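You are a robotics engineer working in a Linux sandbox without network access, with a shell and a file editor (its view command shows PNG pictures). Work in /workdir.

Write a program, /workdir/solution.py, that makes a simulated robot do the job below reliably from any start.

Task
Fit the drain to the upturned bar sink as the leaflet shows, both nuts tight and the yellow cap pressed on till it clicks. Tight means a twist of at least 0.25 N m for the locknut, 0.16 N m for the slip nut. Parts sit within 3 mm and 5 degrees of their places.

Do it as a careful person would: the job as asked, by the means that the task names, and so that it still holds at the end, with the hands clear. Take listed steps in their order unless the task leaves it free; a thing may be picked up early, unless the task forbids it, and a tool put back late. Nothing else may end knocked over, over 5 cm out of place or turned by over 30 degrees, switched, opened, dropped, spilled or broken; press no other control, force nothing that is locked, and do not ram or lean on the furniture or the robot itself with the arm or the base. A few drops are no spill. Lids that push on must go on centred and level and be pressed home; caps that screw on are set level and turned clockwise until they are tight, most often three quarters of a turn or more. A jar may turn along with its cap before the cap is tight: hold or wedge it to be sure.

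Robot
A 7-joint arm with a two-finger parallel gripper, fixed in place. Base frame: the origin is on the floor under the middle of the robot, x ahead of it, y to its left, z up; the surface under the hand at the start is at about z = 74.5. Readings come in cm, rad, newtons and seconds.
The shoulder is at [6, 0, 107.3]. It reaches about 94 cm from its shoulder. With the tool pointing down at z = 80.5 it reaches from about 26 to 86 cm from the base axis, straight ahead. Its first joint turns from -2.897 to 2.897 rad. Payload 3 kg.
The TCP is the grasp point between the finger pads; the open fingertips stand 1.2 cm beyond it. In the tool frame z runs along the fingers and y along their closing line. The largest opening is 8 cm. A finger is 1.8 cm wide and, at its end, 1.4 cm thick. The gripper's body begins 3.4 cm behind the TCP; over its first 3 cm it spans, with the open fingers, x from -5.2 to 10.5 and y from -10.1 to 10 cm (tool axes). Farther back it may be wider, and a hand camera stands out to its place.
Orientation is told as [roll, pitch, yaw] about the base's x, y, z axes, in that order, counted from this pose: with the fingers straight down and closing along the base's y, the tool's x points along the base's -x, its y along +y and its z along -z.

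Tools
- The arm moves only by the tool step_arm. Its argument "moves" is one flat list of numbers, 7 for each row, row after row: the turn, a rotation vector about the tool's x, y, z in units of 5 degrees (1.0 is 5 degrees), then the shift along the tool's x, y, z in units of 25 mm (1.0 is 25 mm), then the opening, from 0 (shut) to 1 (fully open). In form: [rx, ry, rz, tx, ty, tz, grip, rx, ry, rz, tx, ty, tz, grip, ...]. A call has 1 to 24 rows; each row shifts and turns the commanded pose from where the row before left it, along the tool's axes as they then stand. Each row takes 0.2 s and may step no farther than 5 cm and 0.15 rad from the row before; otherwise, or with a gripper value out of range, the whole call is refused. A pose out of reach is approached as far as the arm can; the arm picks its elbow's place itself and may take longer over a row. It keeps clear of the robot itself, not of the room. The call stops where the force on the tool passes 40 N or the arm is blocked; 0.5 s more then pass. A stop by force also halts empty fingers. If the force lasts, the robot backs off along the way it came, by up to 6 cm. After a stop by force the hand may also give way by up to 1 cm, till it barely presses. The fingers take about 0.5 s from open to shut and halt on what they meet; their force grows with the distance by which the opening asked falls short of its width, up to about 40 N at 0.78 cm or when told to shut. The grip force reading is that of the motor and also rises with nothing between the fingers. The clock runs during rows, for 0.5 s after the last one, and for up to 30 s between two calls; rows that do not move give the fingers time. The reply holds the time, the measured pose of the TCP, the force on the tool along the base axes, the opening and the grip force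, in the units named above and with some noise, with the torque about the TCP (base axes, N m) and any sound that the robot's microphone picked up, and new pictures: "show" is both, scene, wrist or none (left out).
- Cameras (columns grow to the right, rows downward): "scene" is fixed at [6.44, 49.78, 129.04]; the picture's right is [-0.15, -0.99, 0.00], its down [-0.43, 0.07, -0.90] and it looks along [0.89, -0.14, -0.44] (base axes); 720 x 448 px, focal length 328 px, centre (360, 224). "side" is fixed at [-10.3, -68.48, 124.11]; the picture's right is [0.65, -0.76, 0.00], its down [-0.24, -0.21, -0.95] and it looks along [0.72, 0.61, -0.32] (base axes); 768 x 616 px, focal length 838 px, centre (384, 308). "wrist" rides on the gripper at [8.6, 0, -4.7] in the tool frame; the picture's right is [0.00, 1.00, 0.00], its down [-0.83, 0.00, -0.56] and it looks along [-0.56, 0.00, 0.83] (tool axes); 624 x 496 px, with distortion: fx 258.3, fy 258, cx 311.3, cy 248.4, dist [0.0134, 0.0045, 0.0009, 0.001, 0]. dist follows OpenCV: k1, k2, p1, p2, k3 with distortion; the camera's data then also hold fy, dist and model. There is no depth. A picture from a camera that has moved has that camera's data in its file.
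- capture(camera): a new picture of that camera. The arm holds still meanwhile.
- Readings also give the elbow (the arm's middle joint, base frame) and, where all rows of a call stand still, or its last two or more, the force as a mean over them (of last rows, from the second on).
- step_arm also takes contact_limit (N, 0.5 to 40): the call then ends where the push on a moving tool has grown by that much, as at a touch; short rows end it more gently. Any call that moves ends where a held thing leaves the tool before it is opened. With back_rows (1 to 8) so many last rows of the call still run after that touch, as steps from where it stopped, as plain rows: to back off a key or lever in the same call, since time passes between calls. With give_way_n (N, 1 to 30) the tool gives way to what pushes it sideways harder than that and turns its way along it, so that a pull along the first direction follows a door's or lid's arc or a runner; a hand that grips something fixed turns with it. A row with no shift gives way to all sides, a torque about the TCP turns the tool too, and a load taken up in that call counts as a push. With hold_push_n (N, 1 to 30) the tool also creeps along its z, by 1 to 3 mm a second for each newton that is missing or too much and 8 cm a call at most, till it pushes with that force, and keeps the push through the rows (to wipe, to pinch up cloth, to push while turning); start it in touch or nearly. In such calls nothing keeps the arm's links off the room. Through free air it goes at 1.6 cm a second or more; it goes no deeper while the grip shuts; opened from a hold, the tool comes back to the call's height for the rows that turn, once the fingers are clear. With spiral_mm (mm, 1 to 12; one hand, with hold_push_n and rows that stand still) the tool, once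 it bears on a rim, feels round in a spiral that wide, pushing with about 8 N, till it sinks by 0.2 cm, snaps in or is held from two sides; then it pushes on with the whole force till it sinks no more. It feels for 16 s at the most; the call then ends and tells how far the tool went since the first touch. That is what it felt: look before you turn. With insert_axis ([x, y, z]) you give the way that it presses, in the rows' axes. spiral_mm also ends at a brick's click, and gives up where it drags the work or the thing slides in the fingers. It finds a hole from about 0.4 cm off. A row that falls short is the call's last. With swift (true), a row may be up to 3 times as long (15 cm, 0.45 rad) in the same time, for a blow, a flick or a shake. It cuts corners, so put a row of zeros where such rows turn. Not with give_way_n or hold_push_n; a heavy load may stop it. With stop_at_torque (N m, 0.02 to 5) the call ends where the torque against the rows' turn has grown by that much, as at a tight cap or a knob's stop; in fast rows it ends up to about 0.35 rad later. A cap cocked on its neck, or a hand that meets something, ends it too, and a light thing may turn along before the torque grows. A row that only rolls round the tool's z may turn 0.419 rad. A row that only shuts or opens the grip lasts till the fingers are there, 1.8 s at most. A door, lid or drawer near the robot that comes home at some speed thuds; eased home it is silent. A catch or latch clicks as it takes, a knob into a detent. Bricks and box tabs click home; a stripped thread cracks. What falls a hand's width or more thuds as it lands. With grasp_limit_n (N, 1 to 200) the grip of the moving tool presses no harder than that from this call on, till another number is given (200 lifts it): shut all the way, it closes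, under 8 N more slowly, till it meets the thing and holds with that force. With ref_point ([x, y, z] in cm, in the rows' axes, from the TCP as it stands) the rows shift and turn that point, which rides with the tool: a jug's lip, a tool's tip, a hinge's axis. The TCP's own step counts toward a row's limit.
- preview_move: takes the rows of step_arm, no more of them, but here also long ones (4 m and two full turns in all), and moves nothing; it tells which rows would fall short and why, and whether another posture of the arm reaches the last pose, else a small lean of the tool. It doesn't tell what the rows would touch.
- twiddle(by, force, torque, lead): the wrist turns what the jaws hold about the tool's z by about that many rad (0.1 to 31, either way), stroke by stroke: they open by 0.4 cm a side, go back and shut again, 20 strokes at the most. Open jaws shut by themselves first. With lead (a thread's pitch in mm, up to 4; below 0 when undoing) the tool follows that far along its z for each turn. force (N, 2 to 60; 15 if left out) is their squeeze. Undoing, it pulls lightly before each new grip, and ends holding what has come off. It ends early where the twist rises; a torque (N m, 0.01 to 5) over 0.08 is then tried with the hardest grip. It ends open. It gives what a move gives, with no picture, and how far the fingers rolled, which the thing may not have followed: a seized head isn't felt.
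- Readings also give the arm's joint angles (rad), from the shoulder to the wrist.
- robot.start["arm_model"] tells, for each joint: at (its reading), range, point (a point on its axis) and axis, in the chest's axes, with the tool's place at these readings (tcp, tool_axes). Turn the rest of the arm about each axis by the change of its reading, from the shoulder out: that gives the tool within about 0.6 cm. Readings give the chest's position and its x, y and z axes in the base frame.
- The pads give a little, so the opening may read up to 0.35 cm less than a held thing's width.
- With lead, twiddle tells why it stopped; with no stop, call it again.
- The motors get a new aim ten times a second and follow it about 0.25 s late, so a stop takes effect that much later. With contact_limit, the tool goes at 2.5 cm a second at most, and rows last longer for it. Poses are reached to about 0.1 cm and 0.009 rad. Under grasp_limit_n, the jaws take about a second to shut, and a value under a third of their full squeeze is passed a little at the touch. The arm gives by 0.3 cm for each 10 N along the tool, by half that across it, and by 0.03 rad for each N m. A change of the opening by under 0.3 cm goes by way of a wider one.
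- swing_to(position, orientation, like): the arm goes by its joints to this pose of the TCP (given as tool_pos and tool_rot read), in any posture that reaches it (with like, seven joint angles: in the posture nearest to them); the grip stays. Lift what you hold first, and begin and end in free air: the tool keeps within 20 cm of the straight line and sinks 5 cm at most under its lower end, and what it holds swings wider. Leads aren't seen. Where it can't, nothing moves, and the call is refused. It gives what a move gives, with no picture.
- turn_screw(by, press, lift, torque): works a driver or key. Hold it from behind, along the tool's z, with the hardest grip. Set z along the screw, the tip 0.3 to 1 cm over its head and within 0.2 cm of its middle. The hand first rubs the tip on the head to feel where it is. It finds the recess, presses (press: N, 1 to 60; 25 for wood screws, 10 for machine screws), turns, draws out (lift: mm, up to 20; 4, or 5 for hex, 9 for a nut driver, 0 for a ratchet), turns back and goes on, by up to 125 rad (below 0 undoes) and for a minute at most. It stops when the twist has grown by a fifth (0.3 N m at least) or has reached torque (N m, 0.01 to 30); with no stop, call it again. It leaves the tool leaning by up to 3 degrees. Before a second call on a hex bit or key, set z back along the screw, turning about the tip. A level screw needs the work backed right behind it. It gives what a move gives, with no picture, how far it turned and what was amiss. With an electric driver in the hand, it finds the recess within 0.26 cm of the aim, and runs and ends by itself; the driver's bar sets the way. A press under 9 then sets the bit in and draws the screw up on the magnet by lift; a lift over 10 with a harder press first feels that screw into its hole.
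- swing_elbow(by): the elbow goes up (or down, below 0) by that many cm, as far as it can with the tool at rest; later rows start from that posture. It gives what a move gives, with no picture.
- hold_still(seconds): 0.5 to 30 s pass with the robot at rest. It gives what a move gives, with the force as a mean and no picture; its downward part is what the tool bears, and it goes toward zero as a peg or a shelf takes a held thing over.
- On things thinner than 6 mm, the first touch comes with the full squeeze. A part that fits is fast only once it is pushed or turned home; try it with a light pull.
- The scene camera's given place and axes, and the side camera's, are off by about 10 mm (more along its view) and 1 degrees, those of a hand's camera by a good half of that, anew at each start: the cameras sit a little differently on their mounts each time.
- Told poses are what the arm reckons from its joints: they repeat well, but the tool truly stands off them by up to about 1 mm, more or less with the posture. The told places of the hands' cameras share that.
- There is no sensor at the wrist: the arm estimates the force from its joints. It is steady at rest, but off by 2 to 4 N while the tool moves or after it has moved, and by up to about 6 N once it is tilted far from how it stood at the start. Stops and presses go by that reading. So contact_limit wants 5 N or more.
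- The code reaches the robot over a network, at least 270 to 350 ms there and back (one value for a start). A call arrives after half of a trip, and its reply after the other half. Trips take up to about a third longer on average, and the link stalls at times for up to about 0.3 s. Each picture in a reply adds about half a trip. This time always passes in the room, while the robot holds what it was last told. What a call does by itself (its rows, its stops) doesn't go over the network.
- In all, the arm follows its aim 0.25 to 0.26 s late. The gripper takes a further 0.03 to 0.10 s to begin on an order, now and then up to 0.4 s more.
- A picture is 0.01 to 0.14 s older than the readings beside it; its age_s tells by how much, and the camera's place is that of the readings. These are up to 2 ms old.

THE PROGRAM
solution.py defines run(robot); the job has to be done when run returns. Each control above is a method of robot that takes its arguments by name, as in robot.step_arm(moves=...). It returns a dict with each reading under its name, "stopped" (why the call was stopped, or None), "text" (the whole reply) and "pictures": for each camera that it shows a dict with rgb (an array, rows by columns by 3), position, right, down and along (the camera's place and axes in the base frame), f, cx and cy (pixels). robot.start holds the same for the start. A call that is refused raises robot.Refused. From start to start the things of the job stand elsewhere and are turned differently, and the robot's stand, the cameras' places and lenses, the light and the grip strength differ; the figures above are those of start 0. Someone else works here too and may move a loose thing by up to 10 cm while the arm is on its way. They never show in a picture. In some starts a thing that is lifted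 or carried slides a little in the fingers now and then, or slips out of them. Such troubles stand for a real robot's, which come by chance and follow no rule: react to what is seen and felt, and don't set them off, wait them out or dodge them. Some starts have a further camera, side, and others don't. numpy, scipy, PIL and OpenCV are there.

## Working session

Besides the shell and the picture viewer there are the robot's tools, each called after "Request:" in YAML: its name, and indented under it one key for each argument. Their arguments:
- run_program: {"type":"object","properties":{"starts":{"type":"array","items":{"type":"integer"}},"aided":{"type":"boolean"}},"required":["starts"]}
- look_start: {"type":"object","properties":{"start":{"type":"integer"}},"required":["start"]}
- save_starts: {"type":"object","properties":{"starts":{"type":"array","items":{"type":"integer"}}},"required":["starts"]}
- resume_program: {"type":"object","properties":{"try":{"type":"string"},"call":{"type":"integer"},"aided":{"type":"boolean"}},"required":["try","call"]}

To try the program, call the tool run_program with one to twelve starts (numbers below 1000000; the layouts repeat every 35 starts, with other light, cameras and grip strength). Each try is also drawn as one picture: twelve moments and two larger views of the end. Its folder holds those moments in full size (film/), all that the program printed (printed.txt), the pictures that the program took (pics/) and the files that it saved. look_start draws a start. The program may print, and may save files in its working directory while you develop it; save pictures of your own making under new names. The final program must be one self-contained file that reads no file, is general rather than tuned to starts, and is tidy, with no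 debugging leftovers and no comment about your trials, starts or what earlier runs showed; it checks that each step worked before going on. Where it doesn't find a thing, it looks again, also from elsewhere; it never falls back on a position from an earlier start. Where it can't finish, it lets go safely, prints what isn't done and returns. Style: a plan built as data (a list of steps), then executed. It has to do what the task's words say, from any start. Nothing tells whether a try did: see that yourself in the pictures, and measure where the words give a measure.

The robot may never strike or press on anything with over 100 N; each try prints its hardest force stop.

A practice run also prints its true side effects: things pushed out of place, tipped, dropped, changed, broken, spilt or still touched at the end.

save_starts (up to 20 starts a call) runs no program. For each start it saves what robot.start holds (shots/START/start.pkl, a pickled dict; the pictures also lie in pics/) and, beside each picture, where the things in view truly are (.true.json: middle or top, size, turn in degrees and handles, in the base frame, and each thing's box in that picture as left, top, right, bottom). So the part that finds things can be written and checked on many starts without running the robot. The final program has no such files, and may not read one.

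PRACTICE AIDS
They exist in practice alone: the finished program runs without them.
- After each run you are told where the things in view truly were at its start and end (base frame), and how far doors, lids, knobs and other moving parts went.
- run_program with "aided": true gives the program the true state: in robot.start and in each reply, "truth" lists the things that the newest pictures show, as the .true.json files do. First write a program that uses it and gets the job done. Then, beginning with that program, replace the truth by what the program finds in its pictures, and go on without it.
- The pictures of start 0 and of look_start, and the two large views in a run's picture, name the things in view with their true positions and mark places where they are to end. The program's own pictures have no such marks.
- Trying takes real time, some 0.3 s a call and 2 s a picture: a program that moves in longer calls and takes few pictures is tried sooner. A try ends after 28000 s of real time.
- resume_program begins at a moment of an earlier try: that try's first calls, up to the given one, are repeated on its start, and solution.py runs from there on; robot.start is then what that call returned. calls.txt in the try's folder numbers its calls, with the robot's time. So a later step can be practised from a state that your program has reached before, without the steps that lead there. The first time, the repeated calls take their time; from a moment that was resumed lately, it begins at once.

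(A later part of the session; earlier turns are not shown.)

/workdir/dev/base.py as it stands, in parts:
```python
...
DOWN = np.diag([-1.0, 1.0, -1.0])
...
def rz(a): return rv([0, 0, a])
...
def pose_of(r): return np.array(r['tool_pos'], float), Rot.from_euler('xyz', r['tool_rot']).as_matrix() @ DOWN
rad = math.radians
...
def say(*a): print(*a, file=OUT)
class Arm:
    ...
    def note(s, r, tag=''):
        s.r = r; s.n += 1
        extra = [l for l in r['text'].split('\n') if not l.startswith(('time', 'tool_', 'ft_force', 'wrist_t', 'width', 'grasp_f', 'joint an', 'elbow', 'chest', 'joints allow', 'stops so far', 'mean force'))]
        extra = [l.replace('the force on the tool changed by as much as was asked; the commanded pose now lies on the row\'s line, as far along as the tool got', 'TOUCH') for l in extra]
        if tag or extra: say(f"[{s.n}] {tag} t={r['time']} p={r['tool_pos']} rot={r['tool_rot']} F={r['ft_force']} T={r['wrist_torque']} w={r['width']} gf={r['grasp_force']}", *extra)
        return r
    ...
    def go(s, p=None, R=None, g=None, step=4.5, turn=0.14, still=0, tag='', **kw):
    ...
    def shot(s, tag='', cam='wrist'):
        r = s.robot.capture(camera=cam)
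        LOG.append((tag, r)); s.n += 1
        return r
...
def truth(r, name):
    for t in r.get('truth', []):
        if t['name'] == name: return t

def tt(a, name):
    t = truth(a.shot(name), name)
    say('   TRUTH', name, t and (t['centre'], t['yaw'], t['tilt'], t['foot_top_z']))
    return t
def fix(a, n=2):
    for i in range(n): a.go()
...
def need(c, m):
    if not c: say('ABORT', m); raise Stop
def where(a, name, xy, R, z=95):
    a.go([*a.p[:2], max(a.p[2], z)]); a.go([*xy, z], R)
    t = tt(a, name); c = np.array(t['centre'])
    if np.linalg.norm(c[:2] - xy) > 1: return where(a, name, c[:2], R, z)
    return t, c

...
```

```bash
cd /workdir
cat dev/e4.py dev/e5.py | cut -c1-200; cat dev/mont.py; cat dev/o
```

```text
class Stop(Exception): pass
def need(c, m):
    if not c: say('ABORT', m); raise Stop
def where(a, name, xy, R, z=95):
    a.go([*a.p[:2], max(a.p[2], z)]); a.go([*xy, z], R)
    t = tt(a, name); c = np.array(t['centre'])
    if np.linalg.norm(c[:2] - xy) > 1: return where(a, name, c[:2], R, z)
    return t, c
def seq(a, robot):
    R = rz(rad(-90)) @ DOWN
    name, c = 'rubber gasket', np.array([59.5, 12])
    off = np.array([-2.62, 0])
    a.go([*c, 95], R, g=0.2)
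    a.go([*c + off, 78.5]); fix(a, 1)
    a.go([*c + off, 77.3], step=0.2, contact_limit=5, tag='touch')
    r = a.go(g=0, still=5, grasp_limit_n=10, tag='grip'); need(r['width'] > 0.3, 'grip')
    a.go([*c + off, 80], step=0.5); t = tt(a, name)
    D = np.array([67., -7.])
    a.go([*c + off, 95]); a.go([*D + off, 95]); a.go([*D + off, 92], step=1); fix(a, 1); tt(a, name)
    a.go([*D + off, 90.6], step=0.2, contact_limit=5, tag='down'); tt(a, name)
    a.go(g=0.2, still=3, tag='open'); tt(a, name)
    a.go([*D + off, 95]); a.go([*D, 95], g=0.9); tt(a, name)
    name, xy = 'friction ring', [69, 12]
    a.go([*xy, 95]); a.go([*xy, 80]); a.go([*xy, 77.3], step=1); fix(a, 1)
    r = a.go(g=0, grasp_limit_n=10, still=6, tag='grip'); need(r['width'] > 5.5, 'grip')
    a.go([*xy, 80], step=1); tt(a, name)
    a.go([*xy, 95]); a.go([*D, 95]); a.go([*D, 91.5], step=1); fix(a, 1); tt(a, name)
    a.go([*D, 87.6], contact_limit=5, step=0.3, tag='down'); tt(a, name)
    a.go(g=0.9, still=3); a.go([*D, 95]); tt(a, name)
    name = 'locknut'
    t, c = where(a, name, [46.9, 5.1], DOWN); xy = c[:2]
    R = rz(rad((t['yaw'] + 90 + 30) % 60 - 30)) @ DOWN
    a.go([*xy, 80], R, g=1); a.go([*xy, 75.85], step=1); fix(a, 1)
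    r = a.go(g=0, grasp_limit_n=20, still=6, tag='grip'); need(r['width'] > 5.5, 'grip')
    a.go([*xy, 95]); a.go([*D, 95]); a.go([*D, 92], step=1); fix(a, 1); tt(a, name)
    a.go([*D, 87.6], contact_limit=6, step=0.3, tag='down'); tt(a, name)
    for k in range(8):
        r = a.note(robot.twiddle(by=6.28, force=15, torque=0.35, lead=2.0), 'twiddle'); tt(a, name)
        if 'tight' in r['text'] or 'twist' in r['text']: break
    a.p, a.R = pose_of(a.r); a.go(g=1, still=2); a.go([*a.p[:2], 95]); tt(a, 'bar sink')
    name = 'flanged washer'
    t, c = where(a, name, [67.6, -35.8], rz(rad(-30)) @ DOWN); xy = c[:2]
    a.go([*xy, 88], rz(rad(-30)) @ DOWN, g=0.6); a.go([*xy, 80]); a.go([*xy, 77.2], step=1, tag='at'); fix(a, 1)
    r = a.go(g=0, grasp_limit_n=10, still=6, tag='grip'); need(r['width'] > 2, 'grip'); tt(a, name)
    a.go([*xy, 95]); a.go([*D, 95]); a.go([*D, 92.5], step=1); fix(a, 1); tt(a, name)
    a.go([*D, 90.6], contact_limit=5, step=0.2, tag='down'); tt(a, name)
    a.go(g=0.6, still=3); a.go([*D, 95]); tt(a, name)
    name = 'tailpiece'
    t, c = where(a, name, [75.2, -37.3], rz(rad(-30)) @ DOWN); xy = c[:2]
    a.go([*xy, 86], g=0.7); a.go([*xy, 82.5], step=1, tag='at'); fix(a, 1)
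    r = a.go(g=0, grasp_limit_n=15, still=6, tag='grip'); need(r['width'] > 2, 'grip'); tt(a, name)
    a.go([*xy, 101]); a.go([*D, 101]); a.go([*D, 99], step=1); fix(a, 1); tt(a, name)
    a.go([*D, 96.5], contact_limit=5, step=0.2, tag='down'); tt(a, name)
    a.go(g=0.7, still=3); a.go([*D, 104]); tt(a, name)
    name = 'slip nut'
    t, c = where(a, name, [50.3, -21.1], rz(rad(-45)) @ DOWN, 104); xy = c[:2]
    a.go([*xy, 80], g=0.85); a.go([*xy, 76.1], step=1, tag='at'); fix(a, 1)
    r = a.go(g=0, grasp_limit_n=10, still=6, tag='grip'); need(r['width'] > 4, 'grip'); tt(a, name)
    a.go([*xy, 103]); a.go([*D, 103]); a.go([*D, 101], step=1); fix(a, 1); tt(a, name)
    a.go([*D, 94.5], contact_limit=5, step=0.3, tag='down'); tt(a, name)
    a.go(g=0.85, still=3, tag='open'); tt(a, name); a.go([*D, 104]); tt(a, name); tt(a, 'tailpiece')
    a.shot('side', 'side')
def run(robot):
    a = Arm(robot)
    try: seq(a, robot)
    except Stop: pass
    a.save()
def seq(a, robot):
    D = np.array([67.07, -7.03]); name = 'test cap'; a.g = 0.8
    t, c = where(a, name, [59.8, -35.5], rz(rad(-30)) @ DOWN, 104); xy = c[:2]
    a.go([*xy, 80], g=0.75); a.go([*xy, 77.2], step=1, tag='at'); fix(a, 1)
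    r = a.go(g=0, grasp_limit_n=15, still=6, tag='grip'); need(r['width'] > 3.5, 'grip'); tt(a, name)
    a.go([*xy, 103]); r = a.go([*D, 103]);  need(r['width'] > 3.5, 'grip'); a.go([*D, 101], step=1); fix(a, 1); tt(a, name)
    a.go([*D, 97.5], contact_limit=6, step=0.2, tag='down'); tt(a, name)
    a.go(g=0.75, still=3, tag='open'); tt(a, name); a.go([*D, 103]); a.go(g=0, still=3)
    a.go([*D, 98], contact_limit=6, step=0.2, tag='touch'); tt(a, name)
    z = a.p[2]
    for k in range(1, 7):
        r = a.go(a.p - [0, 0, 0.15], tag='press'); t = tt(a, name)
        if r['stopped'] or r['ft_force'][2] > 27: break
    a.go([*D, 104]); tt(a, name); tt(a, 'tailpiece')
import sys, cv2, numpy as np
def mont(ims, cols, out='/tmp/m.png', labels=None):
    h = max(i.shape[0] for i in ims); w = max(i.shape[1] for i in ims)
    rows = (len(ims) + cols - 1) // cols
    M = np.zeros((rows * h, cols * w, 3), np.uint8)
    for k, i in enumerate(ims):
        i = i.copy()
        if i.ndim == 2: i = cv2.cvtColor(i, cv2.COLOR_GRAY2BGR)
        if labels: cv2.putText(i, str(labels[k]), (3, 13), 0, 0.45, (0, 0, 0), 3); cv2.putText(i, str(labels[k]), (3, 13), 0, 0.45, (0, 255, 255), 1)
        M[k // cols * h:k // cols * h + i.shape[0], k % cols * w:k % cols * w + i.shape[1]] = i
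    cv2.imwrite(out, M)
if __name__ == '__main__':
    cols = int(sys.argv[1]); sc = float(sys.argv[2]); fs = sys.argv[3:]
    mont([cv2.resize(cv2.imread(f), None, fx=sc, fy=sc, interpolation=cv2.INTER_AREA if sc < 1 else cv2.INTER_CUBIC) for f in fs], cols, labels=[f.split('/')[-1] for f in fs])
#!/bin/bash
date; d=$(ls -d /workdir/runs/* | tail -1); echo $d; cut -c1-${1:-420} $d/out.txt
```

```bash
cd /workdir; cat > dev/e8.py <<'E'
import os
def seq(a, robot):
    k = int(os.getcwd().split('start')[-1]) // 35
    mag = [0.15, 0.15, 0.25, 0.25, 0.25, 0.25][k % 6]; ang = rad([0, 90, 0, 90, 180, 270][k % 6])
    e = mag * np.array([math.cos(ang), math.sin(ang)]); say('OFFSET', e)
    D = np.array([67., -7.])
    def align(name, ref='bar sink'):
        fix(a, 1); s = a.shot(); t = truth(s, name); b = truth(s, ref)
        d = np.array(b['centre'][:2]) if b else D
        off = d - t['centre'][:2] + e
        say('   align', name, t['centre'], t['tilt'], d)
        a.go(a.p + [*off, 0]); fix(a, 1)
    def down(z, lim=6):
        a.go([*a.p[:2], z], step=0.2, contact_limit=lim, tag='down')
    R = rz(rad(-90)) @ DOWN
    name, c = 'rubber gasket', np.array([59.5, 12])
    off = np.array([-2.62, 0])
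    a.go([*a.p[:2], 110], R); t, c = where(a, name, c, R); c = c[:2]; a.go(g=0.2)
    a.go([*c + off, 78.5]); fix(a, 1)
    a.go([*c + off, 77.3], step=0.2, contact_limit=6)
    r = a.go(g=0, still=5, grasp_limit_n=10); need(r['width'] > 0.3, 'grip')
    a.go([*c + off, 80], step=0.5)
    a.go([*c + off, 95]); a.go([*D + off, 95]); a.go([*D + off, 92], step=1); align(name)
    down(90.6)
    a.go(g=0.2, still=3); a.go([*a.p[:2], 95]); a.go([*D, 95], g=0.9); tt(a, name)
    name, xy = 'friction ring', [69, 12]
    t, c = where(a, name, xy, R); xy = c[:2]
    a.go([*xy, 80]); a.go([*xy, 77.3], step=1); fix(a, 1)
    r = a.go(g=0, grasp_limit_n=10, still=6); need(r['width'] > 5.5, 'grip')
    a.go([*xy, 80], step=1)
    a.go([*xy, 95]); a.go([*D, 95]); a.go([*D, 91.5], step=1); align(name)
    down(87.6); tt(a, name)
    a.go(g=0.9, still=3); a.go([*D, 95]); tt(a, name)
    name = 'locknut'
    t, c = where(a, name, [46.9, 5.1], DOWN); xy = c[:2]
    R = rz(rad((t['yaw'] + 90 + 30) % 60 - 30)) @ DOWN
    a.go([*xy, 80], R, g=1); a.go([*xy, t['foot_top_z'][0] + 1.35], step=1); fix(a, 1)
    r = a.go(g=0, grasp_limit_n=20, still=6); need(r['width'] > 5.5, 'grip')
    a.go([*xy, 95]); a.go([*D, 95]); a.go([*D, 92], step=1); align(name)
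    down(87.6); tt(a, name)
    a.go(g=1, still=3); tt(a, name); a.go([*D, a.p[2]]); fix(a, 1)
    for k in range(6):
        r = a.note(robot.twiddle(by=6.28, force=15, torque=0.5, lead=2.0), 'twiddle'); tt(a, name)
        if 'tight' in r['text'] or 'twist' in r['text']: break
    a.p, a.R = pose_of(a.r); a.go(g=1, still=2); a.go([*a.p[:2], 95]); tt(a, 'bar sink')
    name = 'flanged washer'; R = rz(rad(-30)) @ DOWN
    t, c = where(a, name, [67.6, -35.8], R); xy = c[:2]
    a.go([*xy, 88], g=0.6); a.go([*xy, 80]); a.go([*xy, t['foot_top_z'][0] + 1.5], step=1); fix(a, 1)
    r = a.go(g=0, grasp_limit_n=10, still=6); need(r['width'] > 2, 'grip')
    a.go([*xy, 95]); a.go([*D, 95]); a.go([*D, 92.5], step=1); align(name)
    down(90.6); tt(a, name)
    a.go(g=0.6, still=3); a.go([*D, 95]); tt(a, name)
    name = 'tailpiece'
    t, c = where(a, name, [75.2, -37.3], R); xy = c[:2]
    a.go([*xy, 86], g=0.7); a.go([*xy, t['foot_top_z'][1] - 1.7], step=1); fix(a, 1)
    r = a.go(g=0, grasp_limit_n=15, still=6); need(r['width'] > 2, 'grip')
    a.go([*xy, 101]); a.go([*D, 101]); a.go([*D, 99], step=1); align(name)
    down(96.5); tt(a, name)
    a.go(g=0.7, still=3); a.go([*D, 104]); tt(a, name)
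    name = 'slip nut'
    t, c = where(a, name, [50.3, -21.1], rz(rad(-45)) @ DOWN, 104); xy = c[:2]
    a.go([*xy, 80], g=0.85); a.go([*xy, t['foot_top_z'][0] + 1.6], step=1); fix(a, 1)
    r = a.go(g=0, grasp_limit_n=10, still=6); need(r['width'] > 4, 'grip')
    a.go([*xy, 103]); a.go([*D, 103]); a.go([*D, 101], step=1); align(name, 'tailpiece')
    a.go([*a.p[:2], 97], step=0.2, contact_limit=6, tag='down'); down(94.5); tt(a, name)
    a.go(g=0.85, still=3); a.go([*D, 104]); tt(a, name); tt(a, 'tailpiece')
    name = 'test cap'
    t, c = where(a, name, [59.3, -37.2], R, 104); xy = c[:2]
    a.go([*xy, 80], g=0.75); a.go([*xy, t['foot_top_z'][0] + 1.5], step=1); fix(a, 1)
    r = a.go(g=0, grasp_limit_n=15, still=6); need(r['width'] > 3.5, 'grip')
    a.go([*xy, 103]); r = a.go([*D, 103]);  need(r['width'] > 3.5, 'grip'); a.go([*D, 101], step=1); align(name, 'tailpiece')
    down(97.5); tt(a, name)
    a.go(g=0.75, still=3); a.go([*D, 104]); tt(a, name)
E
cat dev/base.py dev/e8.py > solution.py
```

```text
(no output)
```

Request:
run_program:
  starts: [0,35,70,105,140,175]
  aided: true

```text
start 0: the program ran to its end; ended at 359 s after 154 calls; force stops 2, the hardest at 40 N; side effects: none; picture: runs/021_start0/film.png
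truly, at the start (base frame, cm): rubber gasket middle [59.5, 12.0, 76.6], turned -90.0 degrees; friction ring middle [69.0, 12.0, 76.6], turned -90.0 degrees; flanged washer middle [67.6, -35.8, 76.3], turned 136.0 degrees; tailpiece middle [75.2, -37.3, 79.9], turned 100.0 degrees; locknut middle [46.9, 5.1, 75.0], turned -107.0 degrees; slip nut middle [50.3, -21.1, 75.4], turned -10.0 degrees; test cap middle [59.3, -37.2, 76.5], turned 70.0 degrees
truly, at the end (base frame, cm): rubber gasket middle [67.4, -6.9, 86.6], turned -89.0 degrees; friction ring middle [67.4, -6.9, 86.9], turned -91.0 degrees; flanged washer middle [67.3, -6.9, 90.5], turned 136.0 degrees; tailpiece middle [67.4, -6.9, 94.4], turned 101.0 degrees; locknut middle [67.3, -6.9, 87.5], turned -114.0 degrees; slip nut middle [50.3, -21.1, 75.4], turned -10.0 degrees; test cap middle [67.4, -6.9, 98.3], turned 71.0 degrees; bar sink middle [67.3, -6.9, 82.9], turned -90.0 degrees; sink jig board middle [67.2, -6.9, 75.7], turned -90.0 degrees

start 35: the program ran to its end; ended at 79 s after 49 calls; force stops 1, the hardest at 40 N; side effects: none; picture: runs/021_start35/film.png
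truly, at the start (base frame, cm): rubber gasket middle [59.5, 12.0, 76.6], turned -90.0 degrees; friction ring middle [69.0, 12.0, 76.6], turned -90.0 degrees; flanged washer middle [67.6, -35.8, 76.3], turned 136.0 degrees; tailpiece middle [75.2, -37.3, 79.9], turned 100.0 degrees; locknut middle [46.9, 5.1, 75.0], turned -107.0 degrees; slip nut middle [50.3, -21.1, 75.4], turned -10.0 degrees; test cap middle [59.3, -37.2, 76.5], turned 70.0 degrees; bar sink middle [67.0, -7.0, 82.9], turned -90.0 degrees
truly, at the end (base frame, cm): rubber gasket middle [59.7, 10.9, 76.6], turned -111.0 degrees; friction ring middle [66.9, -7.0, 86.6], turned -90.0 degrees; flanged washer middle [67.6, -35.8, 76.3], turned 136.0 degrees; tailpiece middle [75.2, -37.3, 79.9], turned 100.0 degrees; locknut middle [39.8, 3.2, 75.0], turned -113.0 degrees; slip nut middle [50.3, -21.1, 75.4], turned -10.0 degrees; test cap middle [59.3, -37.2, 76.5], turned 70.0 degrees; sink jig board middle [67.0, -7.0, 75.7], turned -90.0 degrees; bar sink middle [67.0, -7.0, 82.9], turned -90.0 degrees

start 70: the program ran to its end; ended at 237 s after 83 calls; force stops 0; side effects: none; picture: runs/021_start70/film.png
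truly, at the start (base frame, cm): rubber gasket middle [59.5, 12.0, 76.6], turned -90.0 degrees; friction ring middle [69.0, 12.0, 76.6], turned -90.0 degrees; flanged washer middle [67.6, -35.8, 76.3], turned 137.0 degrees; tailpiece middle [75.2, -37.3, 79.9], turned 100.0 degrees; locknut middle [46.9, 5.1, 75.0], turned -107.0 degrees; slip nut middle [50.3, -21.1, 75.4], turned -10.0 degrees; test cap middle [59.3, -37.2, 76.5], turned 70.0 degrees
truly, at the end (base frame, cm): rubber gasket middle [66.9, -6.9, 86.6], turned -95.0 degrees; friction ring middle [66.9, -6.9, 86.9], turned -93.0 degrees; flanged washer middle [66.9, -28.8, 76.3], turned 137.0 degrees; tailpiece middle [75.2, -37.3, 79.9], turned 100.0 degrees; locknut middle [67.0, -7.0, 87.5], turned -114.0 degrees; slip nut middle [50.3, -21.1, 75.4], turned -10.0 degrees; test cap middle [59.3, -37.2, 76.5], turned 70.0 degrees; sink jig board middle [67.0, -7.0, 75.7], turned -90.0 degrees; bar sink middle [67.0, -7.0, 82.9], turned -92.0 degrees

start 105: the program ran to its end; ended at 299 s after 121 calls; force stops 1, the hardest at 40 N; side effects: none; picture: runs/021_start105/film.png
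truly, at the start (base frame, cm): rubber gasket middle [59.5, 12.0, 76.6], turned -90.0 degrees; friction ring middle [69.0, 12.0, 76.6], turned -90.0 degrees; flanged washer middle [67.6, -35.8, 76.3], turned 136.0 degrees; tailpiece middle [75.2, -37.3, 79.9], turned 100.0 degrees; locknut middle [46.9, 5.1, 75.0], turned -107.0 degrees; slip nut middle [50.3, -21.1, 75.4], turned -10.0 degrees; test cap middle [59.3, -37.2, 76.5], turned 70.0 degrees; bar sink middle [67.0, -7.0, 82.9], turned -90.0 degrees
truly, at the end (base frame, cm): rubber gasket middle [67.2, -7.1, 86.6], turned -96.0 degrees; friction ring middle [67.2, -7.0, 86.9], turned -98.0 degrees; flanged washer middle [68.0, -35.8, 76.3], turned 141.0 degrees; tailpiece middle [67.2, -6.6, 94.3], turned 100.0 degrees; locknut middle [67.2, -7.0, 87.5], turned -117.0 degrees; slip nut middle [50.3, -21.1, 75.4], turned -10.0 degrees; test cap middle [59.5, -37.2, 76.5], turned 70.0 degrees; bar sink middle [67.2, -7.0, 82.9], turned -92.0 degrees; sink jig board middle [67.2, -7.0, 75.7], turned -90.0 degrees; blue mailer right front ear middle [51.3, -18.7, 35.1], turned to -0.0 degrees (shut 90.0, open 0.0)
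truly, parts that move: blue mailer front wall turns from 90 (shut) to 0 (open) degrees: 0 at the start, 0 to 0 on the way, 0 at the end; blue mailer right front ear turns from 90 (shut) to 0 (open) degrees: -0 at the start, -0 to -0 on the way, -0 at the end

start 140: the program ran to its end; ended at 248 s after 158 calls; force stops 1, the hardest at 40 N; side effects: none; picture: runs/021_start140/film.png
truly, at the start (base frame, cm): rubber gasket middle [59.5, 12.0, 76.6], turned -90.0 degrees; friction ring middle [69.0, 12.0, 76.6], turned -90.0 degrees; flanged washer middle [67.6, -35.8, 76.3], turned 137.0 degrees; tailpiece middle [75.2, -37.3, 79.9], turned 100.0 degrees; locknut middle [46.9, 5.1, 75.0], turned -107.0 degrees; slip nut middle [50.3, -21.1, 75.4], turned -10.0 degrees; test cap middle [59.3, -37.2, 76.5], turned 70.0 degrees; bar sink middle [67.0, -7.0, 82.9], turned -90.0 degrees; sink jig board middle [67.0, -7.0, 75.7], turned -90.0 degrees
truly, at the end (base frame, cm): rubber gasket middle [65.9, -2.7, 87.5], turned -87.0 degrees; friction ring middle [67.2, -7.2, 87.9], turned -65.0 degrees; flanged washer middle [61.3, -9.9, 86.7], turned 52.0 degrees; tailpiece middle [72.9, -5.4, 89.4], turned 110.0 degrees; locknut middle [70.4, -10.5, 87.8], turned -105.0 degrees; slip nut middle [50.3, -21.1, 75.4], turned -10.0 degrees; test cap middle [92.3, -8.1, 75.3], turned 55.0 degrees; bar sink middle [67.1, -7.0, 82.9], turned -90.0 degrees; sink jig board middle [67.0, -7.0, 75.7], turned -90.0 degrees

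start 175: the program ran to its end; ended at 395 s after 156 calls; force stops 2, the hardest at 40 N; side effects: none; picture: runs/021_start175/film.png
truly, at the start (base frame, cm): rubber gasket middle [59.5, 12.0, 76.6], turned -90.0 degrees; friction ring middle [69.0, 12.0, 76.6], turned -90.0 degrees; flanged washer middle [67.6, -35.8, 76.3], turned 136.0 degrees; tailpiece middle [75.2, -37.3, 79.9], turned 100.0 degrees; locknut middle [46.9, 5.1, 75.0], turned -107.0 degrees; slip nut middle [50.3, -21.1, 75.4], turned -10.0 degrees; test cap middle [59.3, -37.2, 76.5], turned 70.0 degrees; bar sink middle [67.0, -7.0, 82.9], turned -90.0 degrees
truly, at the end (base frame, cm): rubber gasket middle [58.3, 10.8, 76.5], turned -158.0 degrees; friction ring middle [66.9, -7.0, 86.6], turned -93.0 degrees; flanged washer middle [68.0, -11.0, 87.5], turned 119.0 degrees; tailpiece middle [64.5, -2.3, 89.7], turned -30.0 degrees; locknut middle [67.0, -7.0, 87.2], turned 119.0 degrees; slip nut middle [50.3, -21.1, 75.4], turned -10.0 degrees; test cap middle [63.0, 6.2, 77.3], turned 86.0 degrees; bar sink middle [67.0, -7.0, 82.9], turned -92.0 degrees; sink jig board middle [67.0, -7.0, 75.7], turned -90.0 degrees
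```

```bash
cd /workdir; for s in 0 35 70 105 140 175; do echo == $s; sed -e 's/rot=\[[^]]*\] //; s/T=\[[^]]*\] //; s/gf=[0-9.]* //' runs/021_start$s/out.txt | grep -v twiddle | cut -c1-170 | awk '!(/TRUTH locknut/ && prev ~ /TRUTH locknut/ && pp ~ /TRUTH locknut/) {print} {pp=prev; prev=$0}' | head -48; done
```

```text
== 0
OFFSET [0.15 0.  ]
   TRUTH rubber gasket ([59.5, 12.0, 76.6], -90.0, 0, [76.5, 76.8])
[8]  t=13.7 p=[56.98, 11.98, 77.82] F=[-1.7, -0.3, 1.6] w=1.6 stopped in row 6: TOUCH
   align rubber gasket [67.0, -7.0, 90.9] 1 [67. -7.]
[18] down t=29.4 p=[64.61, -7.01, 91.28] F=[-1.6, -0.6, 1.5] w=0.59 stopped in row 6: TOUCH
   TRUTH rubber gasket ([67.1, -7.0, 87.7], -89.0, 22, [86.5, 89.0])
   TRUTH friction ring ([69.0, 12.0, 76.6], -90.0, 0, [76.5, 76.7])
   align friction ring [67.1, -7.0, 90.8] 0 [67. -7.]
[38] down t=61.0 p=[67.06, -7.03, 87.98] F=[-1.6, -0.1, 2.3] w=5.79 stopped in row 20: TOUCH
   TRUTH friction ring ([67.1, -7.0, 87.3], -91.0, 1, [87.1, 87.4])
   TRUTH friction ring ([67.1, -7.0, 86.9], -91.0, 0, [86.8, 87.0])
   TRUTH locknut ([46.9, 5.1, 75.0], -107.0, 0, [74.5, 75.5])
   align locknut [67.0, -7.0, 91.2] 0 [67. -7.]
[57] down t=90.4 p=[67.16, -7.01, 89.6] F=[-1.5, -0.1, 2.4] w=5.66 stopped in row 15: TOUCH
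   TRUTH locknut ([67.2, -7.0, 88.8], -107.0, 0, [88.3, 89.3])
   TRUTH locknut ([67.0, -7.0, 88.4], -106.0, 0, [87.9, 88.9])
   TRUTH bar sink ([66.9, -7.0, 82.9], -91.0, 0, [75.7, 90.1])
   TRUTH flanged washer ([67.6, -35.8, 76.3], 136.0, 0, [75.7, 76.8])
   align flanged washer [67.1, -7.0, 91.5] 0 [66.9 -7. ]
[91] down t=258.2 p=[66.94, -7.02, 91.49] F=[-2.5, 0.0, 1.3] w=2.65 stopped in row 7: TOUCH
   TRUTH flanged washer ([67.0, -7.0, 90.5], 136.0, 0, [89.9, 91.1])
   TRUTH flanged washer ([67.0, -7.0, 90.5], 136.0, 0, [89.9, 91.1])
   TRUTH tailpiece ([75.2, -37.3, 79.9], 100.0, 0, [75.7, 84.2])
   align tailpiece [67.0, -7.0, 96.5] 0 [66.9 -7. ]
[110] down t=288.5 p=[67.04, -7.02, 96.94] F=[-1.6, -0.7, 3.0] w=3.15 stopped in row 13: TOUCH
   TRUTH tailpiece ([67.1, -7.0, 94.5], 100.0, 1, [90.2, 98.7])
   TRUTH tailpiece ([67.0, -7.0, 94.4], 100.0, 0, [90.2, 98.7])
   TRUTH slip nut ([50.3, -21.1, 75.4], -10.0, 0, [74.5, 76.3])
[118]  t=299.0 p=[50.33, -21.32, 80.27] F=[-1.0, 0.6, 1.9] w=6.85 stopped in row 6: the force on the tool passed its limit at 40 N (the readings are from after the stop);
[119]  t=300.7 p=[50.24, -21.25, 78.14] F=[-0.4, 0.3, 0.6] w=6.85 stopped in row 5: the force on the tool passed its limit at 40 N (the readings are from after the stop);
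   align slip nut [50.3, -21.1, 75.4] 0 [67.3 -6.9]
[129] down t=320.0 p=[84.12, 7.15, 97.0] F=[-1.3, 0.5, 1.9] w=0.0 gf=0.0
[130] down t=324.2 p=[84.13, 7.27, 94.58] F=[-1.8, -0.7, 1.7] w=0.0 gf=0.1
   TRUTH slip nut ([50.3, -21.1, 75.4], -10.0, 0, [74.5, 76.3])
   TRUTH slip nut ([50.3, -21.1, 75.4], -10.0, 0, [74.5, 76.3])
   TRUTH tailpiece ([67.3, -6.9, 94.4], 101.0, 0, [90.2, 98.7])
   TRUTH test cap ([59.5, -37.2, 76.5], 70.0, 0, [75.7, 77.4])
   align test cap [67.0, -7.0, 99.9] 1 [67.3 -6.9]
[150] down t=354.2 p=[67.52, -6.95, 99.35] F=[-1.5, 0.4, 2.4] w=3.76 stopped in row 11: TOUCH
   TRUTH test cap ([67.5, -6.9, 98.3], 71.0, 1, [97.4, 99.2])
   TRUTH test cap ([67.4, -6.9, 98.3], 71.0, 0, [97.4, 99.1])
== 35
OFFSET [9.18485099e-18 1.50000000e-01]
   TRUTH rubber gasket ([59.5, 12.0, 76.6], -90.0, 0, [76.5, 76.8])
[8]  t=13.5 p=[56.97, 11.91, 77.9] F=[0.4, -0.3, 0.2] w=1.56 stopped in row 7: TOUCH
[11]  t=19.0 p=[57.01, 11.97, 80.2] F=[1.4, 0.2, 0.5] w=0.0 stopped in row 1: the held thing left the tool; the commanded pose is now the measured one
   align rubber gasket [59.7, 10.9, 76.6] 15 [67. -7.]
[18] down t=31.3 p=[71.72, -24.71, 90.6] F=[-0.7, -1.0, 0.4] w=0.0 gf=20.6
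   TRUTH rubber gasket ([59.7, 10.9, 76.6], -111.0, 15, [75.5, 77.7])
   TRUTH friction ring ([69.0, 12.0, 76.6], -90.0, 0, [76.5, 76.7])
   align friction ring [67.1, -7.0, 90.8] 0 [67. -7.]
[38] down t=62.5 p=[66.93, -6.86, 87.76] F=[1.3, -2.3, 0.8] w=5.81 gf=9.2
   TRUTH friction ring ([66.9, -6.9, 87.1], -90.0, 9, [86.5, 87.7])
   TRUTH friction ring ([66.9, -7.0, 86.6], -90.0, 0, [86.5, 86.7])
   TRUTH locknut ([46.9, 5.1, 75.0], -107.0, 0, [74.5, 75.5])
[47]  t=75.6 p=[46.89, 5.15, 75.78] F=[-1.0, -0.9, 1.2] w=8.0 stopped in row 5: the force on the tool passed its limit at 40 N (the readings are from after the stop); the
ABORT grip
== 70
OFFSET [0.25 0.  ]
   TRUTH rubber gasket ([59.5, 12.0, 76.6], -90.0, 0, [76.5, 76.8])
[8]  t=15.5 p=[56.94, 11.98, 77.9] F=[1.7, 0.1, -1.3] w=1.6 stopped in row 7: TOUCH
   align rubber gasket [67.0, -7.1, 90.8] 0 [67. -7.]
[18] down t=30.6 p=[64.68, -6.99, 91.35] F=[0.3, -0.8, 1.1] w=0.55 stopped in row 7: TOUCH
   TRUTH rubber gasket ([67.2, -7.0, 87.8], -92.0, 24, [86.3, 89.3])
   TRUTH friction ring ([69.0, 12.0, 76.6], -90.0, 0, [76.5, 76.7])
   align friction ring [67.1, -6.9, 90.8] 1 [67. -7.]
[38] down t=59.3 p=[67.1, -7.01, 88.43] F=[-1.4, -1.4, 1.3] w=5.73 stopped in row 18: TOUCH
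   TRUTH friction ring ([67.1, -7.0, 88.3], -91.0, 13, [87.3, 89.3])
   TRUTH friction ring ([67.1, -7.0, 87.9], -92.0, 19, [86.5, 89.4])
   TRUTH locknut ([46.9, 5.1, 75.0], -107.0, 0, [74.5, 75.5])
   align locknut [67.0, -7.1, 91.2] 0 [67. -7.]
[57] down t=88.8 p=[67.27, -6.86, 89.63] F=[0.8, -0.8, -0.9] w=5.66 stopped in row 15: TOUCH
   TRUTH locknut ([67.3, -6.9, 88.9], -107.0, 1, [88.3, 89.4])
   TRUTH locknut ([67.0, -7.0, 88.4], -106.0, 0, [87.9, 88.9])
   TRUTH bar sink ([67.0, -7.0, 82.9], -92.0, 0, [75.7, 90.1])
   TRUTH flanged washer ([67.6, -35.8, 76.3], 137.0, 0, [75.7, 76.8])
ABORT grip
== 105
OFFSET [1.5308085e-17 2.5000000e-01]
   TRUTH rubber gasket ([59.5, 12.0, 76.6], -90.0, 0, [76.5, 76.8])
[8]  t=14.2 p=[56.92, 12.02, 77.86] F=[-1.7, 0.0, 1.4] w=1.63 stopped in row 6: TOUCH
   align rubber gasket [67.0, -7.1, 90.9] 1 [67. -7.]
[18] down t=31.3 p=[64.38, -6.67, 91.32] F=[-1.1, 1.3, 3.0] w=0.55 stopped in row 6: TOUCH
   TRUTH rubber gasket ([67.0, -6.8, 87.8], -91.0, 24, [86.3, 89.3])
   TRUTH friction ring ([69.0, 12.0, 76.6], -90.0, 0, [76.5, 76.7])
   align friction ring [67.0, -7.0, 90.7] 0 [67. -7.]
[38] down t=61.2 p=[66.98, -6.87, 89.12] F=[-1.8, 1.6, 4.8] w=5.75 stopped in row 14: TOUCH
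   TRUTH friction ring ([67.0, -6.8, 88.4], -96.0, 11, [87.7, 89.1])
   TRUTH friction ring ([67.0, -6.9, 88.0], -96.0, 19, [86.9, 89.0])
   TRUTH locknut ([46.9, 5.1, 75.0], -107.0, 0, [74.5, 75.5])
   align locknut [67.1, -7.0, 91.2] 0 [67. -7.]
[57] down t=91.0 p=[66.98, -6.76, 89.53] F=[-1.2, 0.3, 2.0] w=5.66 stopped in row 16: TOUCH
   TRUTH locknut ([67.0, -6.8, 88.7], -107.0, 1, [88.1, 89.2])
   TRUTH locknut ([67.0, -6.9, 88.4], -107.0, 0, [87.9, 88.9])
   TRUTH bar sink ([67.0, -7.0, 82.9], -93.0, 0, [75.7, 90.1])
   TRUTH flanged washer ([67.6, -35.8, 76.3], 136.0, 0, [75.7, 76.8])
[84]  t=243.4 p=[67.61, -35.84, 94.67] F=[-0.8, 0.5, 1.9] w=1.06 stopped in row 4: the held thing left the tool; the commanded pose is now the measured one
   align flanged washer [67.8, -35.8, 76.3] 0 [67. -7.]
[91] down t=255.1 p=[66.17, 22.1, 90.55] F=[-0.4, -0.3, 2.1] w=0.0 gf=8.1
   TRUTH flanged washer ([67.8, -35.8, 76.3], 141.0, 0, [75.7, 76.8])
   TRUTH flanged washer ([67.8, -35.8, 76.3], 141.0, 0, [75.7, 76.8])
   TRUTH tailpiece ([75.2, -37.3, 79.9], 100.0, 0, [75.7, 84.2])
   align tailpiece [66.9, -7.1, 96.3] 0 [67. -7.]
[110] down t=283.8 p=[67.1, -6.62, 96.99] F=[-0.7, -0.1, 2.7] w=3.15 stopped in row 12: TOUCH
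   TRUTH tailpiece ([67.0, -6.6, 94.3], 100.0, 0, [90.1, 98.6])
   TRUTH tailpiece ([67.0, -6.6, 94.3], 100.0, 0, [90.1, 98.6])
   TRUTH slip nut ([50.3, -21.1, 75.4], -10.0, 0, [74.5, 76.3])
[119]  t=295.2 p=[50.2, -21.32, 79.75] F=[-1.7, 1.2, 2.2] w=6.85 stopped in row 3: the force on the tool passed its limit at 40 N (the readings are from after the stop); 
ABORT grip
== 140
OFFSET [-2.500000e-01  3.061617e-17]
   TRUTH rubber gasket ([59.5, 12.0, 76.6], -90.0, 0, [76.5, 76.8])
[8]  t=14.1 p=[56.89, 11.97, 77.95] F=[1.0, -1.1, 1.4] w=1.55 stopped in row 4: TOUCH
[12]  t=22.2 p=[63.97, -6.17, 94.87] F=[0.5, -0.7, 0.6] w=0.0 stopped in row 5: the held thing left the tool; the commanded pose is now the measured one
   align rubber gasket [65.8, -3.8, 88.4] 49 [67. -7.]
[18] down t=29.9 p=[65.25, -10.27, 90.63] F=[-0.1, -0.3, 1.5] w=0.0 gf=30.5
   TRUTH rubber gasket ([65.8, -3.8, 88.4], -96.0, 49, [85.5, 91.3])
   TRUTH friction ring ([69.0, 12.0, 76.6], -90.0, 0, [76.5, 76.7])
   align friction ring [66.9, -6.9, 90.8] 0 [67. -7.]
[38] down t=56.7 p=[66.85, -7.08, 90.24] F=[0.3, -0.3, 3.8] w=5.69 stopped in row 9: TOUCH
   TRUTH friction ring ([66.8, -7.0, 89.6], -78.0, 27, [88.1, 91.1])
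   TRUTH friction ring ([66.8, -7.0, 89.6], -78.0, 27, [88.1, 91.1])
   TRUTH locknut ([46.9, 5.1, 75.0], -107.0, 0, [74.5, 75.5])
   align locknut [67.0, -7.1, 91.2] 1 [67. -7.]
[57] down t=82.7 p=[66.76, -6.85, 91.81] F=[1.6, -0.1, -0.4] w=5.65 stopped in row 4: TOUCH
   TRUTH locknut ([66.7, -6.9, 91.0], -107.0, 0, [90.5, 91.5])
   TRUTH locknut ([67.7, -9.7, 88.9], -116.0, 49, [85.5, 92.3])
   TRUTH bar sink ([67.1, -7.1, 82.9], -90.0, 0, [75.7, 90.1])
   TRUTH flanged washer ([67.6, -35.8, 76.3], 137.0, 0, [75.7, 76.8])
   align flanged washer [66.9, -7.0, 91.5] 0 [67.1 -7.1]
[93] down t=153.7 p=[66.98, -7.11, 91.63] F=[-0.9, -0.7, 1.8] w=2.66 stopped in row 8: TOUCH
   TRUTH flanged washer ([66.9, -7.2, 90.7], 136.0, 0, [90.1, 91.3])
   TRUTH flanged washer ([65.5, -7.5, 90.8], 169.0, 13, [89.7, 91.9])
   TRUTH tailpiece ([75.2, -37.3, 79.9], 100.0, 0, [75.7, 84.2])
   align tailpiece [67.1, -7.2, 96.5] 0 [67.1 -7.1]
[112] down t=179.0 p=[66.77, -6.85, 98.03] F=[0.4, -0.5, 3.0] w=3.17 stopped in row 8: TOUCH
   TRUTH tailpiece ([66.8, -6.9, 95.5], 100.0, 1, [91.2, 99.8])
   TRUTH tailpiece ([71.8, -5.4, 89.8], 116.0, 125, [85.5, 94.1])
   TRUTH slip nut ([50.3, -21.1, 75.4], -10.0, 0, [74.5, 76.3])
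[121]  t=190.5 p=[50.44, -21.1, 79.66] F=[1.5, -1.6, 0.8] w=6.84 stopped in row 3: the force on the tool passed its limit at 40 N (the readings are from after the stop); 
   align slip nut [50.3, -21.1, 75.4] 0 [72.9 -5.3]
[129]  t=203.9 p=[85.98, 6.57, 100.97] F=[0.9, -2.3, -0.3] w=0.0 out of reach, approached as far as the arm can: row 7 (row 7: the arm is stretched; short by 4.0 cm and 0
[130]  t=205.2 p=[85.98, 6.56, 100.98] F=[1.0, -2.3, -0.3] w=0.0 out of reach, approached as far as the arm can: row 1 (row 1: the arm is stretched; short by 4.0 cm and 0
[131] down t=206.6 p=[85.98, 6.72, 100.71] F=[1.9, -1.7, -1.0] w=0.0 out of reach, approached as far as the arm can: row 3 (row 3: the arm is stretched; short by 0.3 cm a
[132] down t=208.3 p=[86.17, 6.94, 100.26] F=[0.8, -1.1, -0.5] w=0.0 out of reach, approached as far as the arm can: row 4 (row 4: the arm is stretched; short by 0.4 cm a
[133] down t=210.1 p=[86.23, 7.12, 99.53] F=[1.4, -0.4, 1.9] w=0.0 out of reach, approached as far as the arm can: row 5 (row 5: the arm is stretched; short by 0.4 cm and
[134] down t=211.7 p=[86.32, 7.22, 99.01] F=[1.2, -0.8, 2.4] w=0.0 out of reach, approached as far as the arm can: row 4 (row 4: the arm is stretched; short by 0.3 cm and
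   TRUTH slip nut ([50.3, -21.1, 75.4], -10.0, 0, [74.5, 76.3])
[136]  t=213.2 p=[86.3, 7.24, 98.75] F=[2.0, 0.0, 2.3] w=6.8 out of reach, approached as far as the arm can: row 1 (row 1: the arm is stretched; short by 2.6 cm and 0.0 r
   TRUTH slip nut ([50.3, -21.1, 75.4], -10.0, 0, [74.5, 76.3])
   TRUTH tailpiece ([72.9, -5.3, 89.4], 110.0, 122, [85.4, 93.4])
   TRUTH test cap ([59.4, -37.2, 76.5], 70.0, 0, [75.7, 77.4])
   align test cap [67.1, -7.1, 100.4] 0 [72.9 -5.3]
[154] down t=243.1 p=[72.54, -5.28, 97.61] F=[1.7, -0.2, 3.1] w=3.74 gf=16.1
   TRUTH test cap ([72.6, -5.4, 97.0], 71.0, 0, [96.1, 97.8])
[156]  t=245.2 p=[72.52, -5.17, 97.54] F=[1.0, 0.5, 3.2] w=5.98 heard: thud
   TRUTH test cap ([92.3, -8.1, 75.3], 55.0, 180, [74.5, 76.2])
== 175
OFFSET [-4.5924255e-17 -2.5000000e-01]
   TRUTH rubber gasket ([59.5, 12.0, 76.6], -90.0, 0, [76.5, 76.8])
[8]  t=14.2 p=[56.91, 12.1, 77.87] F=[0.4, -0.2, 0.7] w=1.6 stopped in row 6: TOUCH
[12]  t=22.0 p=[60.78, 2.23, 94.93] F=[-1.1, 0.0, -0.3] w=0.0 stopped in row 4: the held thing left the tool; the commanded pose is now the measured one
   align rubber gasket [61.6, 7.5, 76.9] 169 [67. -7.]
[18] down t=31.5 p=[69.81, -21.81, 90.61] F=[0.6, 0.6, -0.1] w=0.0 gf=21.7
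   TRUTH rubber gasket ([61.6, 7.5, 76.9], 114.0, 169, [76.2, 77.7])
   TRUTH friction ring ([69.0, 12.0, 76.6], -90.0, 0, [76.5, 76.7])
   align friction ring [67.1, -7.0, 90.9] 0 [67. -7.]
[38] down t=62.0 p=[66.89, -7.14, 87.74] F=[1.1, 1.8, 2.7] w=5.8 gf=8.6
   TRUTH friction ring ([66.9, -7.1, 87.1], -90.0, 9, [86.5, 87.6])
   TRUTH friction ring ([66.9, -7.0, 86.6], -90.0, 0, [86.5, 86.7])
   TRUTH locknut ([46.9, 5.1, 75.0], -107.0, 0, [74.5, 75.5])
   align locknut [67.0, -7.0, 90.7] 0 [67. -7.]
[57] down t=91.3 p=[67.05, -7.16, 89.95] F=[-1.1, 2.9, -0.1] w=5.64 stopped in row 13: TOUCH
   TRUTH locknut ([67.1, -7.2, 88.7], -107.0, 1, [88.1, 89.3])
   TRUTH locknut ([67.0, -7.0, 88.4], -107.0, 0, [87.9, 88.9])
   TRUTH bar sink ([67.0, -7.0, 82.9], -93.0, 0, [75.7, 90.1])
   TRUTH flanged washer ([67.6, -35.8, 76.3], 136.0, 0, [75.7, 76.8])
   align flanged washer [67.0, -6.9, 91.5] 0 [67. -7.]
[93] down t=296.5 p=[67.0, -7.33, 91.64] F=[0.1, 1.4, 0.2] w=2.66 stopped in row 8: TOUCH
   TRUTH flanged washer ([67.0, -7.3, 90.7], 136.0, 0, [90.1, 91.3])
   TRUTH flanged washer ([67.1, -7.5, 90.6], 131.0, 7, [89.8, 91.5])
   TRUTH tailpiece ([75.2, -37.3, 79.9], 100.0, 0, [75.7, 84.2])
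   align tailpiece [67.0, -7.0, 96.4] 0 [67. -7.]
[112] down t=324.2 p=[67.0, -7.25, 98.06] F=[-0.8, 0.8, 0.0] w=3.16 stopped in row 7: TOUCH
   TRUTH tailpiece ([67.0, -7.2, 95.5], 100.0, 0, [91.2, 99.8])
   TRUTH tailpiece ([64.6, -2.3, 89.7], -31.0, 123, [85.3, 94.1])
   TRUTH slip nut ([50.3, -21.1, 75.4], -10.0, 0, [74.5, 76.3])
[120]  t=334.3 p=[50.21, -21.14, 80.99] F=[-0.4, 1.4, 0.0] w=6.84 stopped in row 6: the force on the tool passed its limit at 40 N (the readings are from after the stop);
[121]  t=335.7 p=[50.29, -21.29, 80.7] F=[-0.5, 0.7, 0.4] w=6.84 stopped in row 3: the force on the tool passed its limit at 40 N (the readings are from after the stop); 
   align slip nut [50.3, -21.1, 75.4] 0 [64.5 -2.3]
[131] down t=356.7 p=[81.21, 11.6, 97.0] F=[-1.5, 1.1, -0.3] w=0.0 gf=0.7
[132] down t=360.1 p=[81.28, 11.6, 94.45] F=[-0.4, 0.8, 0.9] w=0.0 gf=0.5
   TRUTH slip nut ([50.3, -21.1, 75.4], -10.0, 0, [74.5, 76.3])
   TRUTH slip nut ([50.3, -21.1, 75.4], -10.0, 0, [74.5, 76.3])
   TRUTH tailpiece ([64.5, -2.3, 89.7], -30.0, 123, [85.3, 94.1])
   TRUTH test cap ([59.3, -37.2, 76.5], 70.0, 0, [75.7, 77.4])
   align test cap [67.0, -7.0, 100.3] 0 [64.5 -2.3]
[152] down t=390.4 p=[64.54, -2.56, 97.34] F=[-0.8, 0.6, 0.8] w=3.76 gf=13.9
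   TRUTH test cap ([64.6, -2.5, 96.7], 70.0, 0, [95.9, 97.6])
[154]  t=392.7 p=[64.54, -2.55, 97.49] F=[-1.4, 0.3, 1.0] w=5.96 heard: thud
   TRUTH test cap ([63.0, 6.2, 77.3], 86.0, 151, [75.3, 79.3])
```

```bash
cd /workdir
cat > dev/e9.py <<'E'
import os
def rel(a, d, n=1, still=0, tag='', **kw):
    p, R = pose_of(a.r)
    rows = [0, 0, 0, *(R.T @ np.array(d, float) / n / 2.5), a.g] * n + [0, 0, 0, 0, 0, 0, a.g] * still
    r = a.note(a.robot.step_arm(moves=[float(x) for x in rows], **kw), tag); a.p = pose_of(r)[0]
    return r
def seq(a, robot):
    k = int(os.getcwd().split('start')[-1]) // 35
    R = rz(rad(-90)) @ DOWN
    name, c0 = 'rubber gasket', np.array([59.5, 12])
    off = np.array([-2.62, 0])
    a.go([*a.p[:2], 110], R); t, c = where(a, name, c0, R); c = c[:2]; a.go(g=0.2)
    for i in range(4):
        v = (k + i) % 4
        a.go([*c + off, 78.3]); fix(a, 1)
        for j in range(3):
            r = rel(a, [0, 0, -0.9], 6, contact_limit=7)
            if r['tool_pos'][2] < 77.93: break
        z = r['tool_pos'][2]
        r = rel(a, [0, 0, -0.1], 1, 2); f = r['ft_force'][2]
        if v == 0: a.g = 0; r = rel(a, [0, 0, 0], 1, 5, grasp_limit_n=10)
        if v == 1: a.g = 0; r = rel(a, [0, 0, 0], 1, 5, grasp_limit_n=22)
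        if v == 2: a.g = 0.04; r = rel(a, [0, 0, 0], 1, 5, grasp_limit_n=200)
        if v == 3: a.g = 0; r = rel(a, [0, 0, 0], 1, 5, grasp_limit_n=200)
        s = f"V{v} touch {z} f {f} z {r['tool_pos'][2]} F {r['ft_force']} w {r['width']} gf {r['grasp_force']}"
        r = rel(a, [0, 0, 1.5], 3); w = [r['width']]
        for p in [[*c + off, 95], [64, -7, 95], [50, 0, 93], [*c + off, 95], [*c + off, 79]]:
            if r['stopped']: break
            r = a.go(p); w.append(r['width'])
        t = truth(a.shot(), name)
        say('RES', s, w, r['stopped'], t and (t['foot_top_z'], t['tilt']), r['tool_pos'][2])
        if r['stopped'] or w[-1] < 0.3: return
        fix(a, 1); t = truth(a.shot(), name)
        a.go(a.p + [*(c0 - t['centre'][:2]), 0]); a.go([*a.p[:2], 78.0], step=0.3); a.go(g=0.2, still=3); a.go([*a.p[:2], 82])
        t = truth(a.shot(), name); c = np.array(t['centre'][:2])
        if t['tilt'] > 2 or t['centre'][2] > 76.7: say('RES not back', t); return
E
cat dev/base.py dev/e9.py > solution.py
```

```text
(no output)
```

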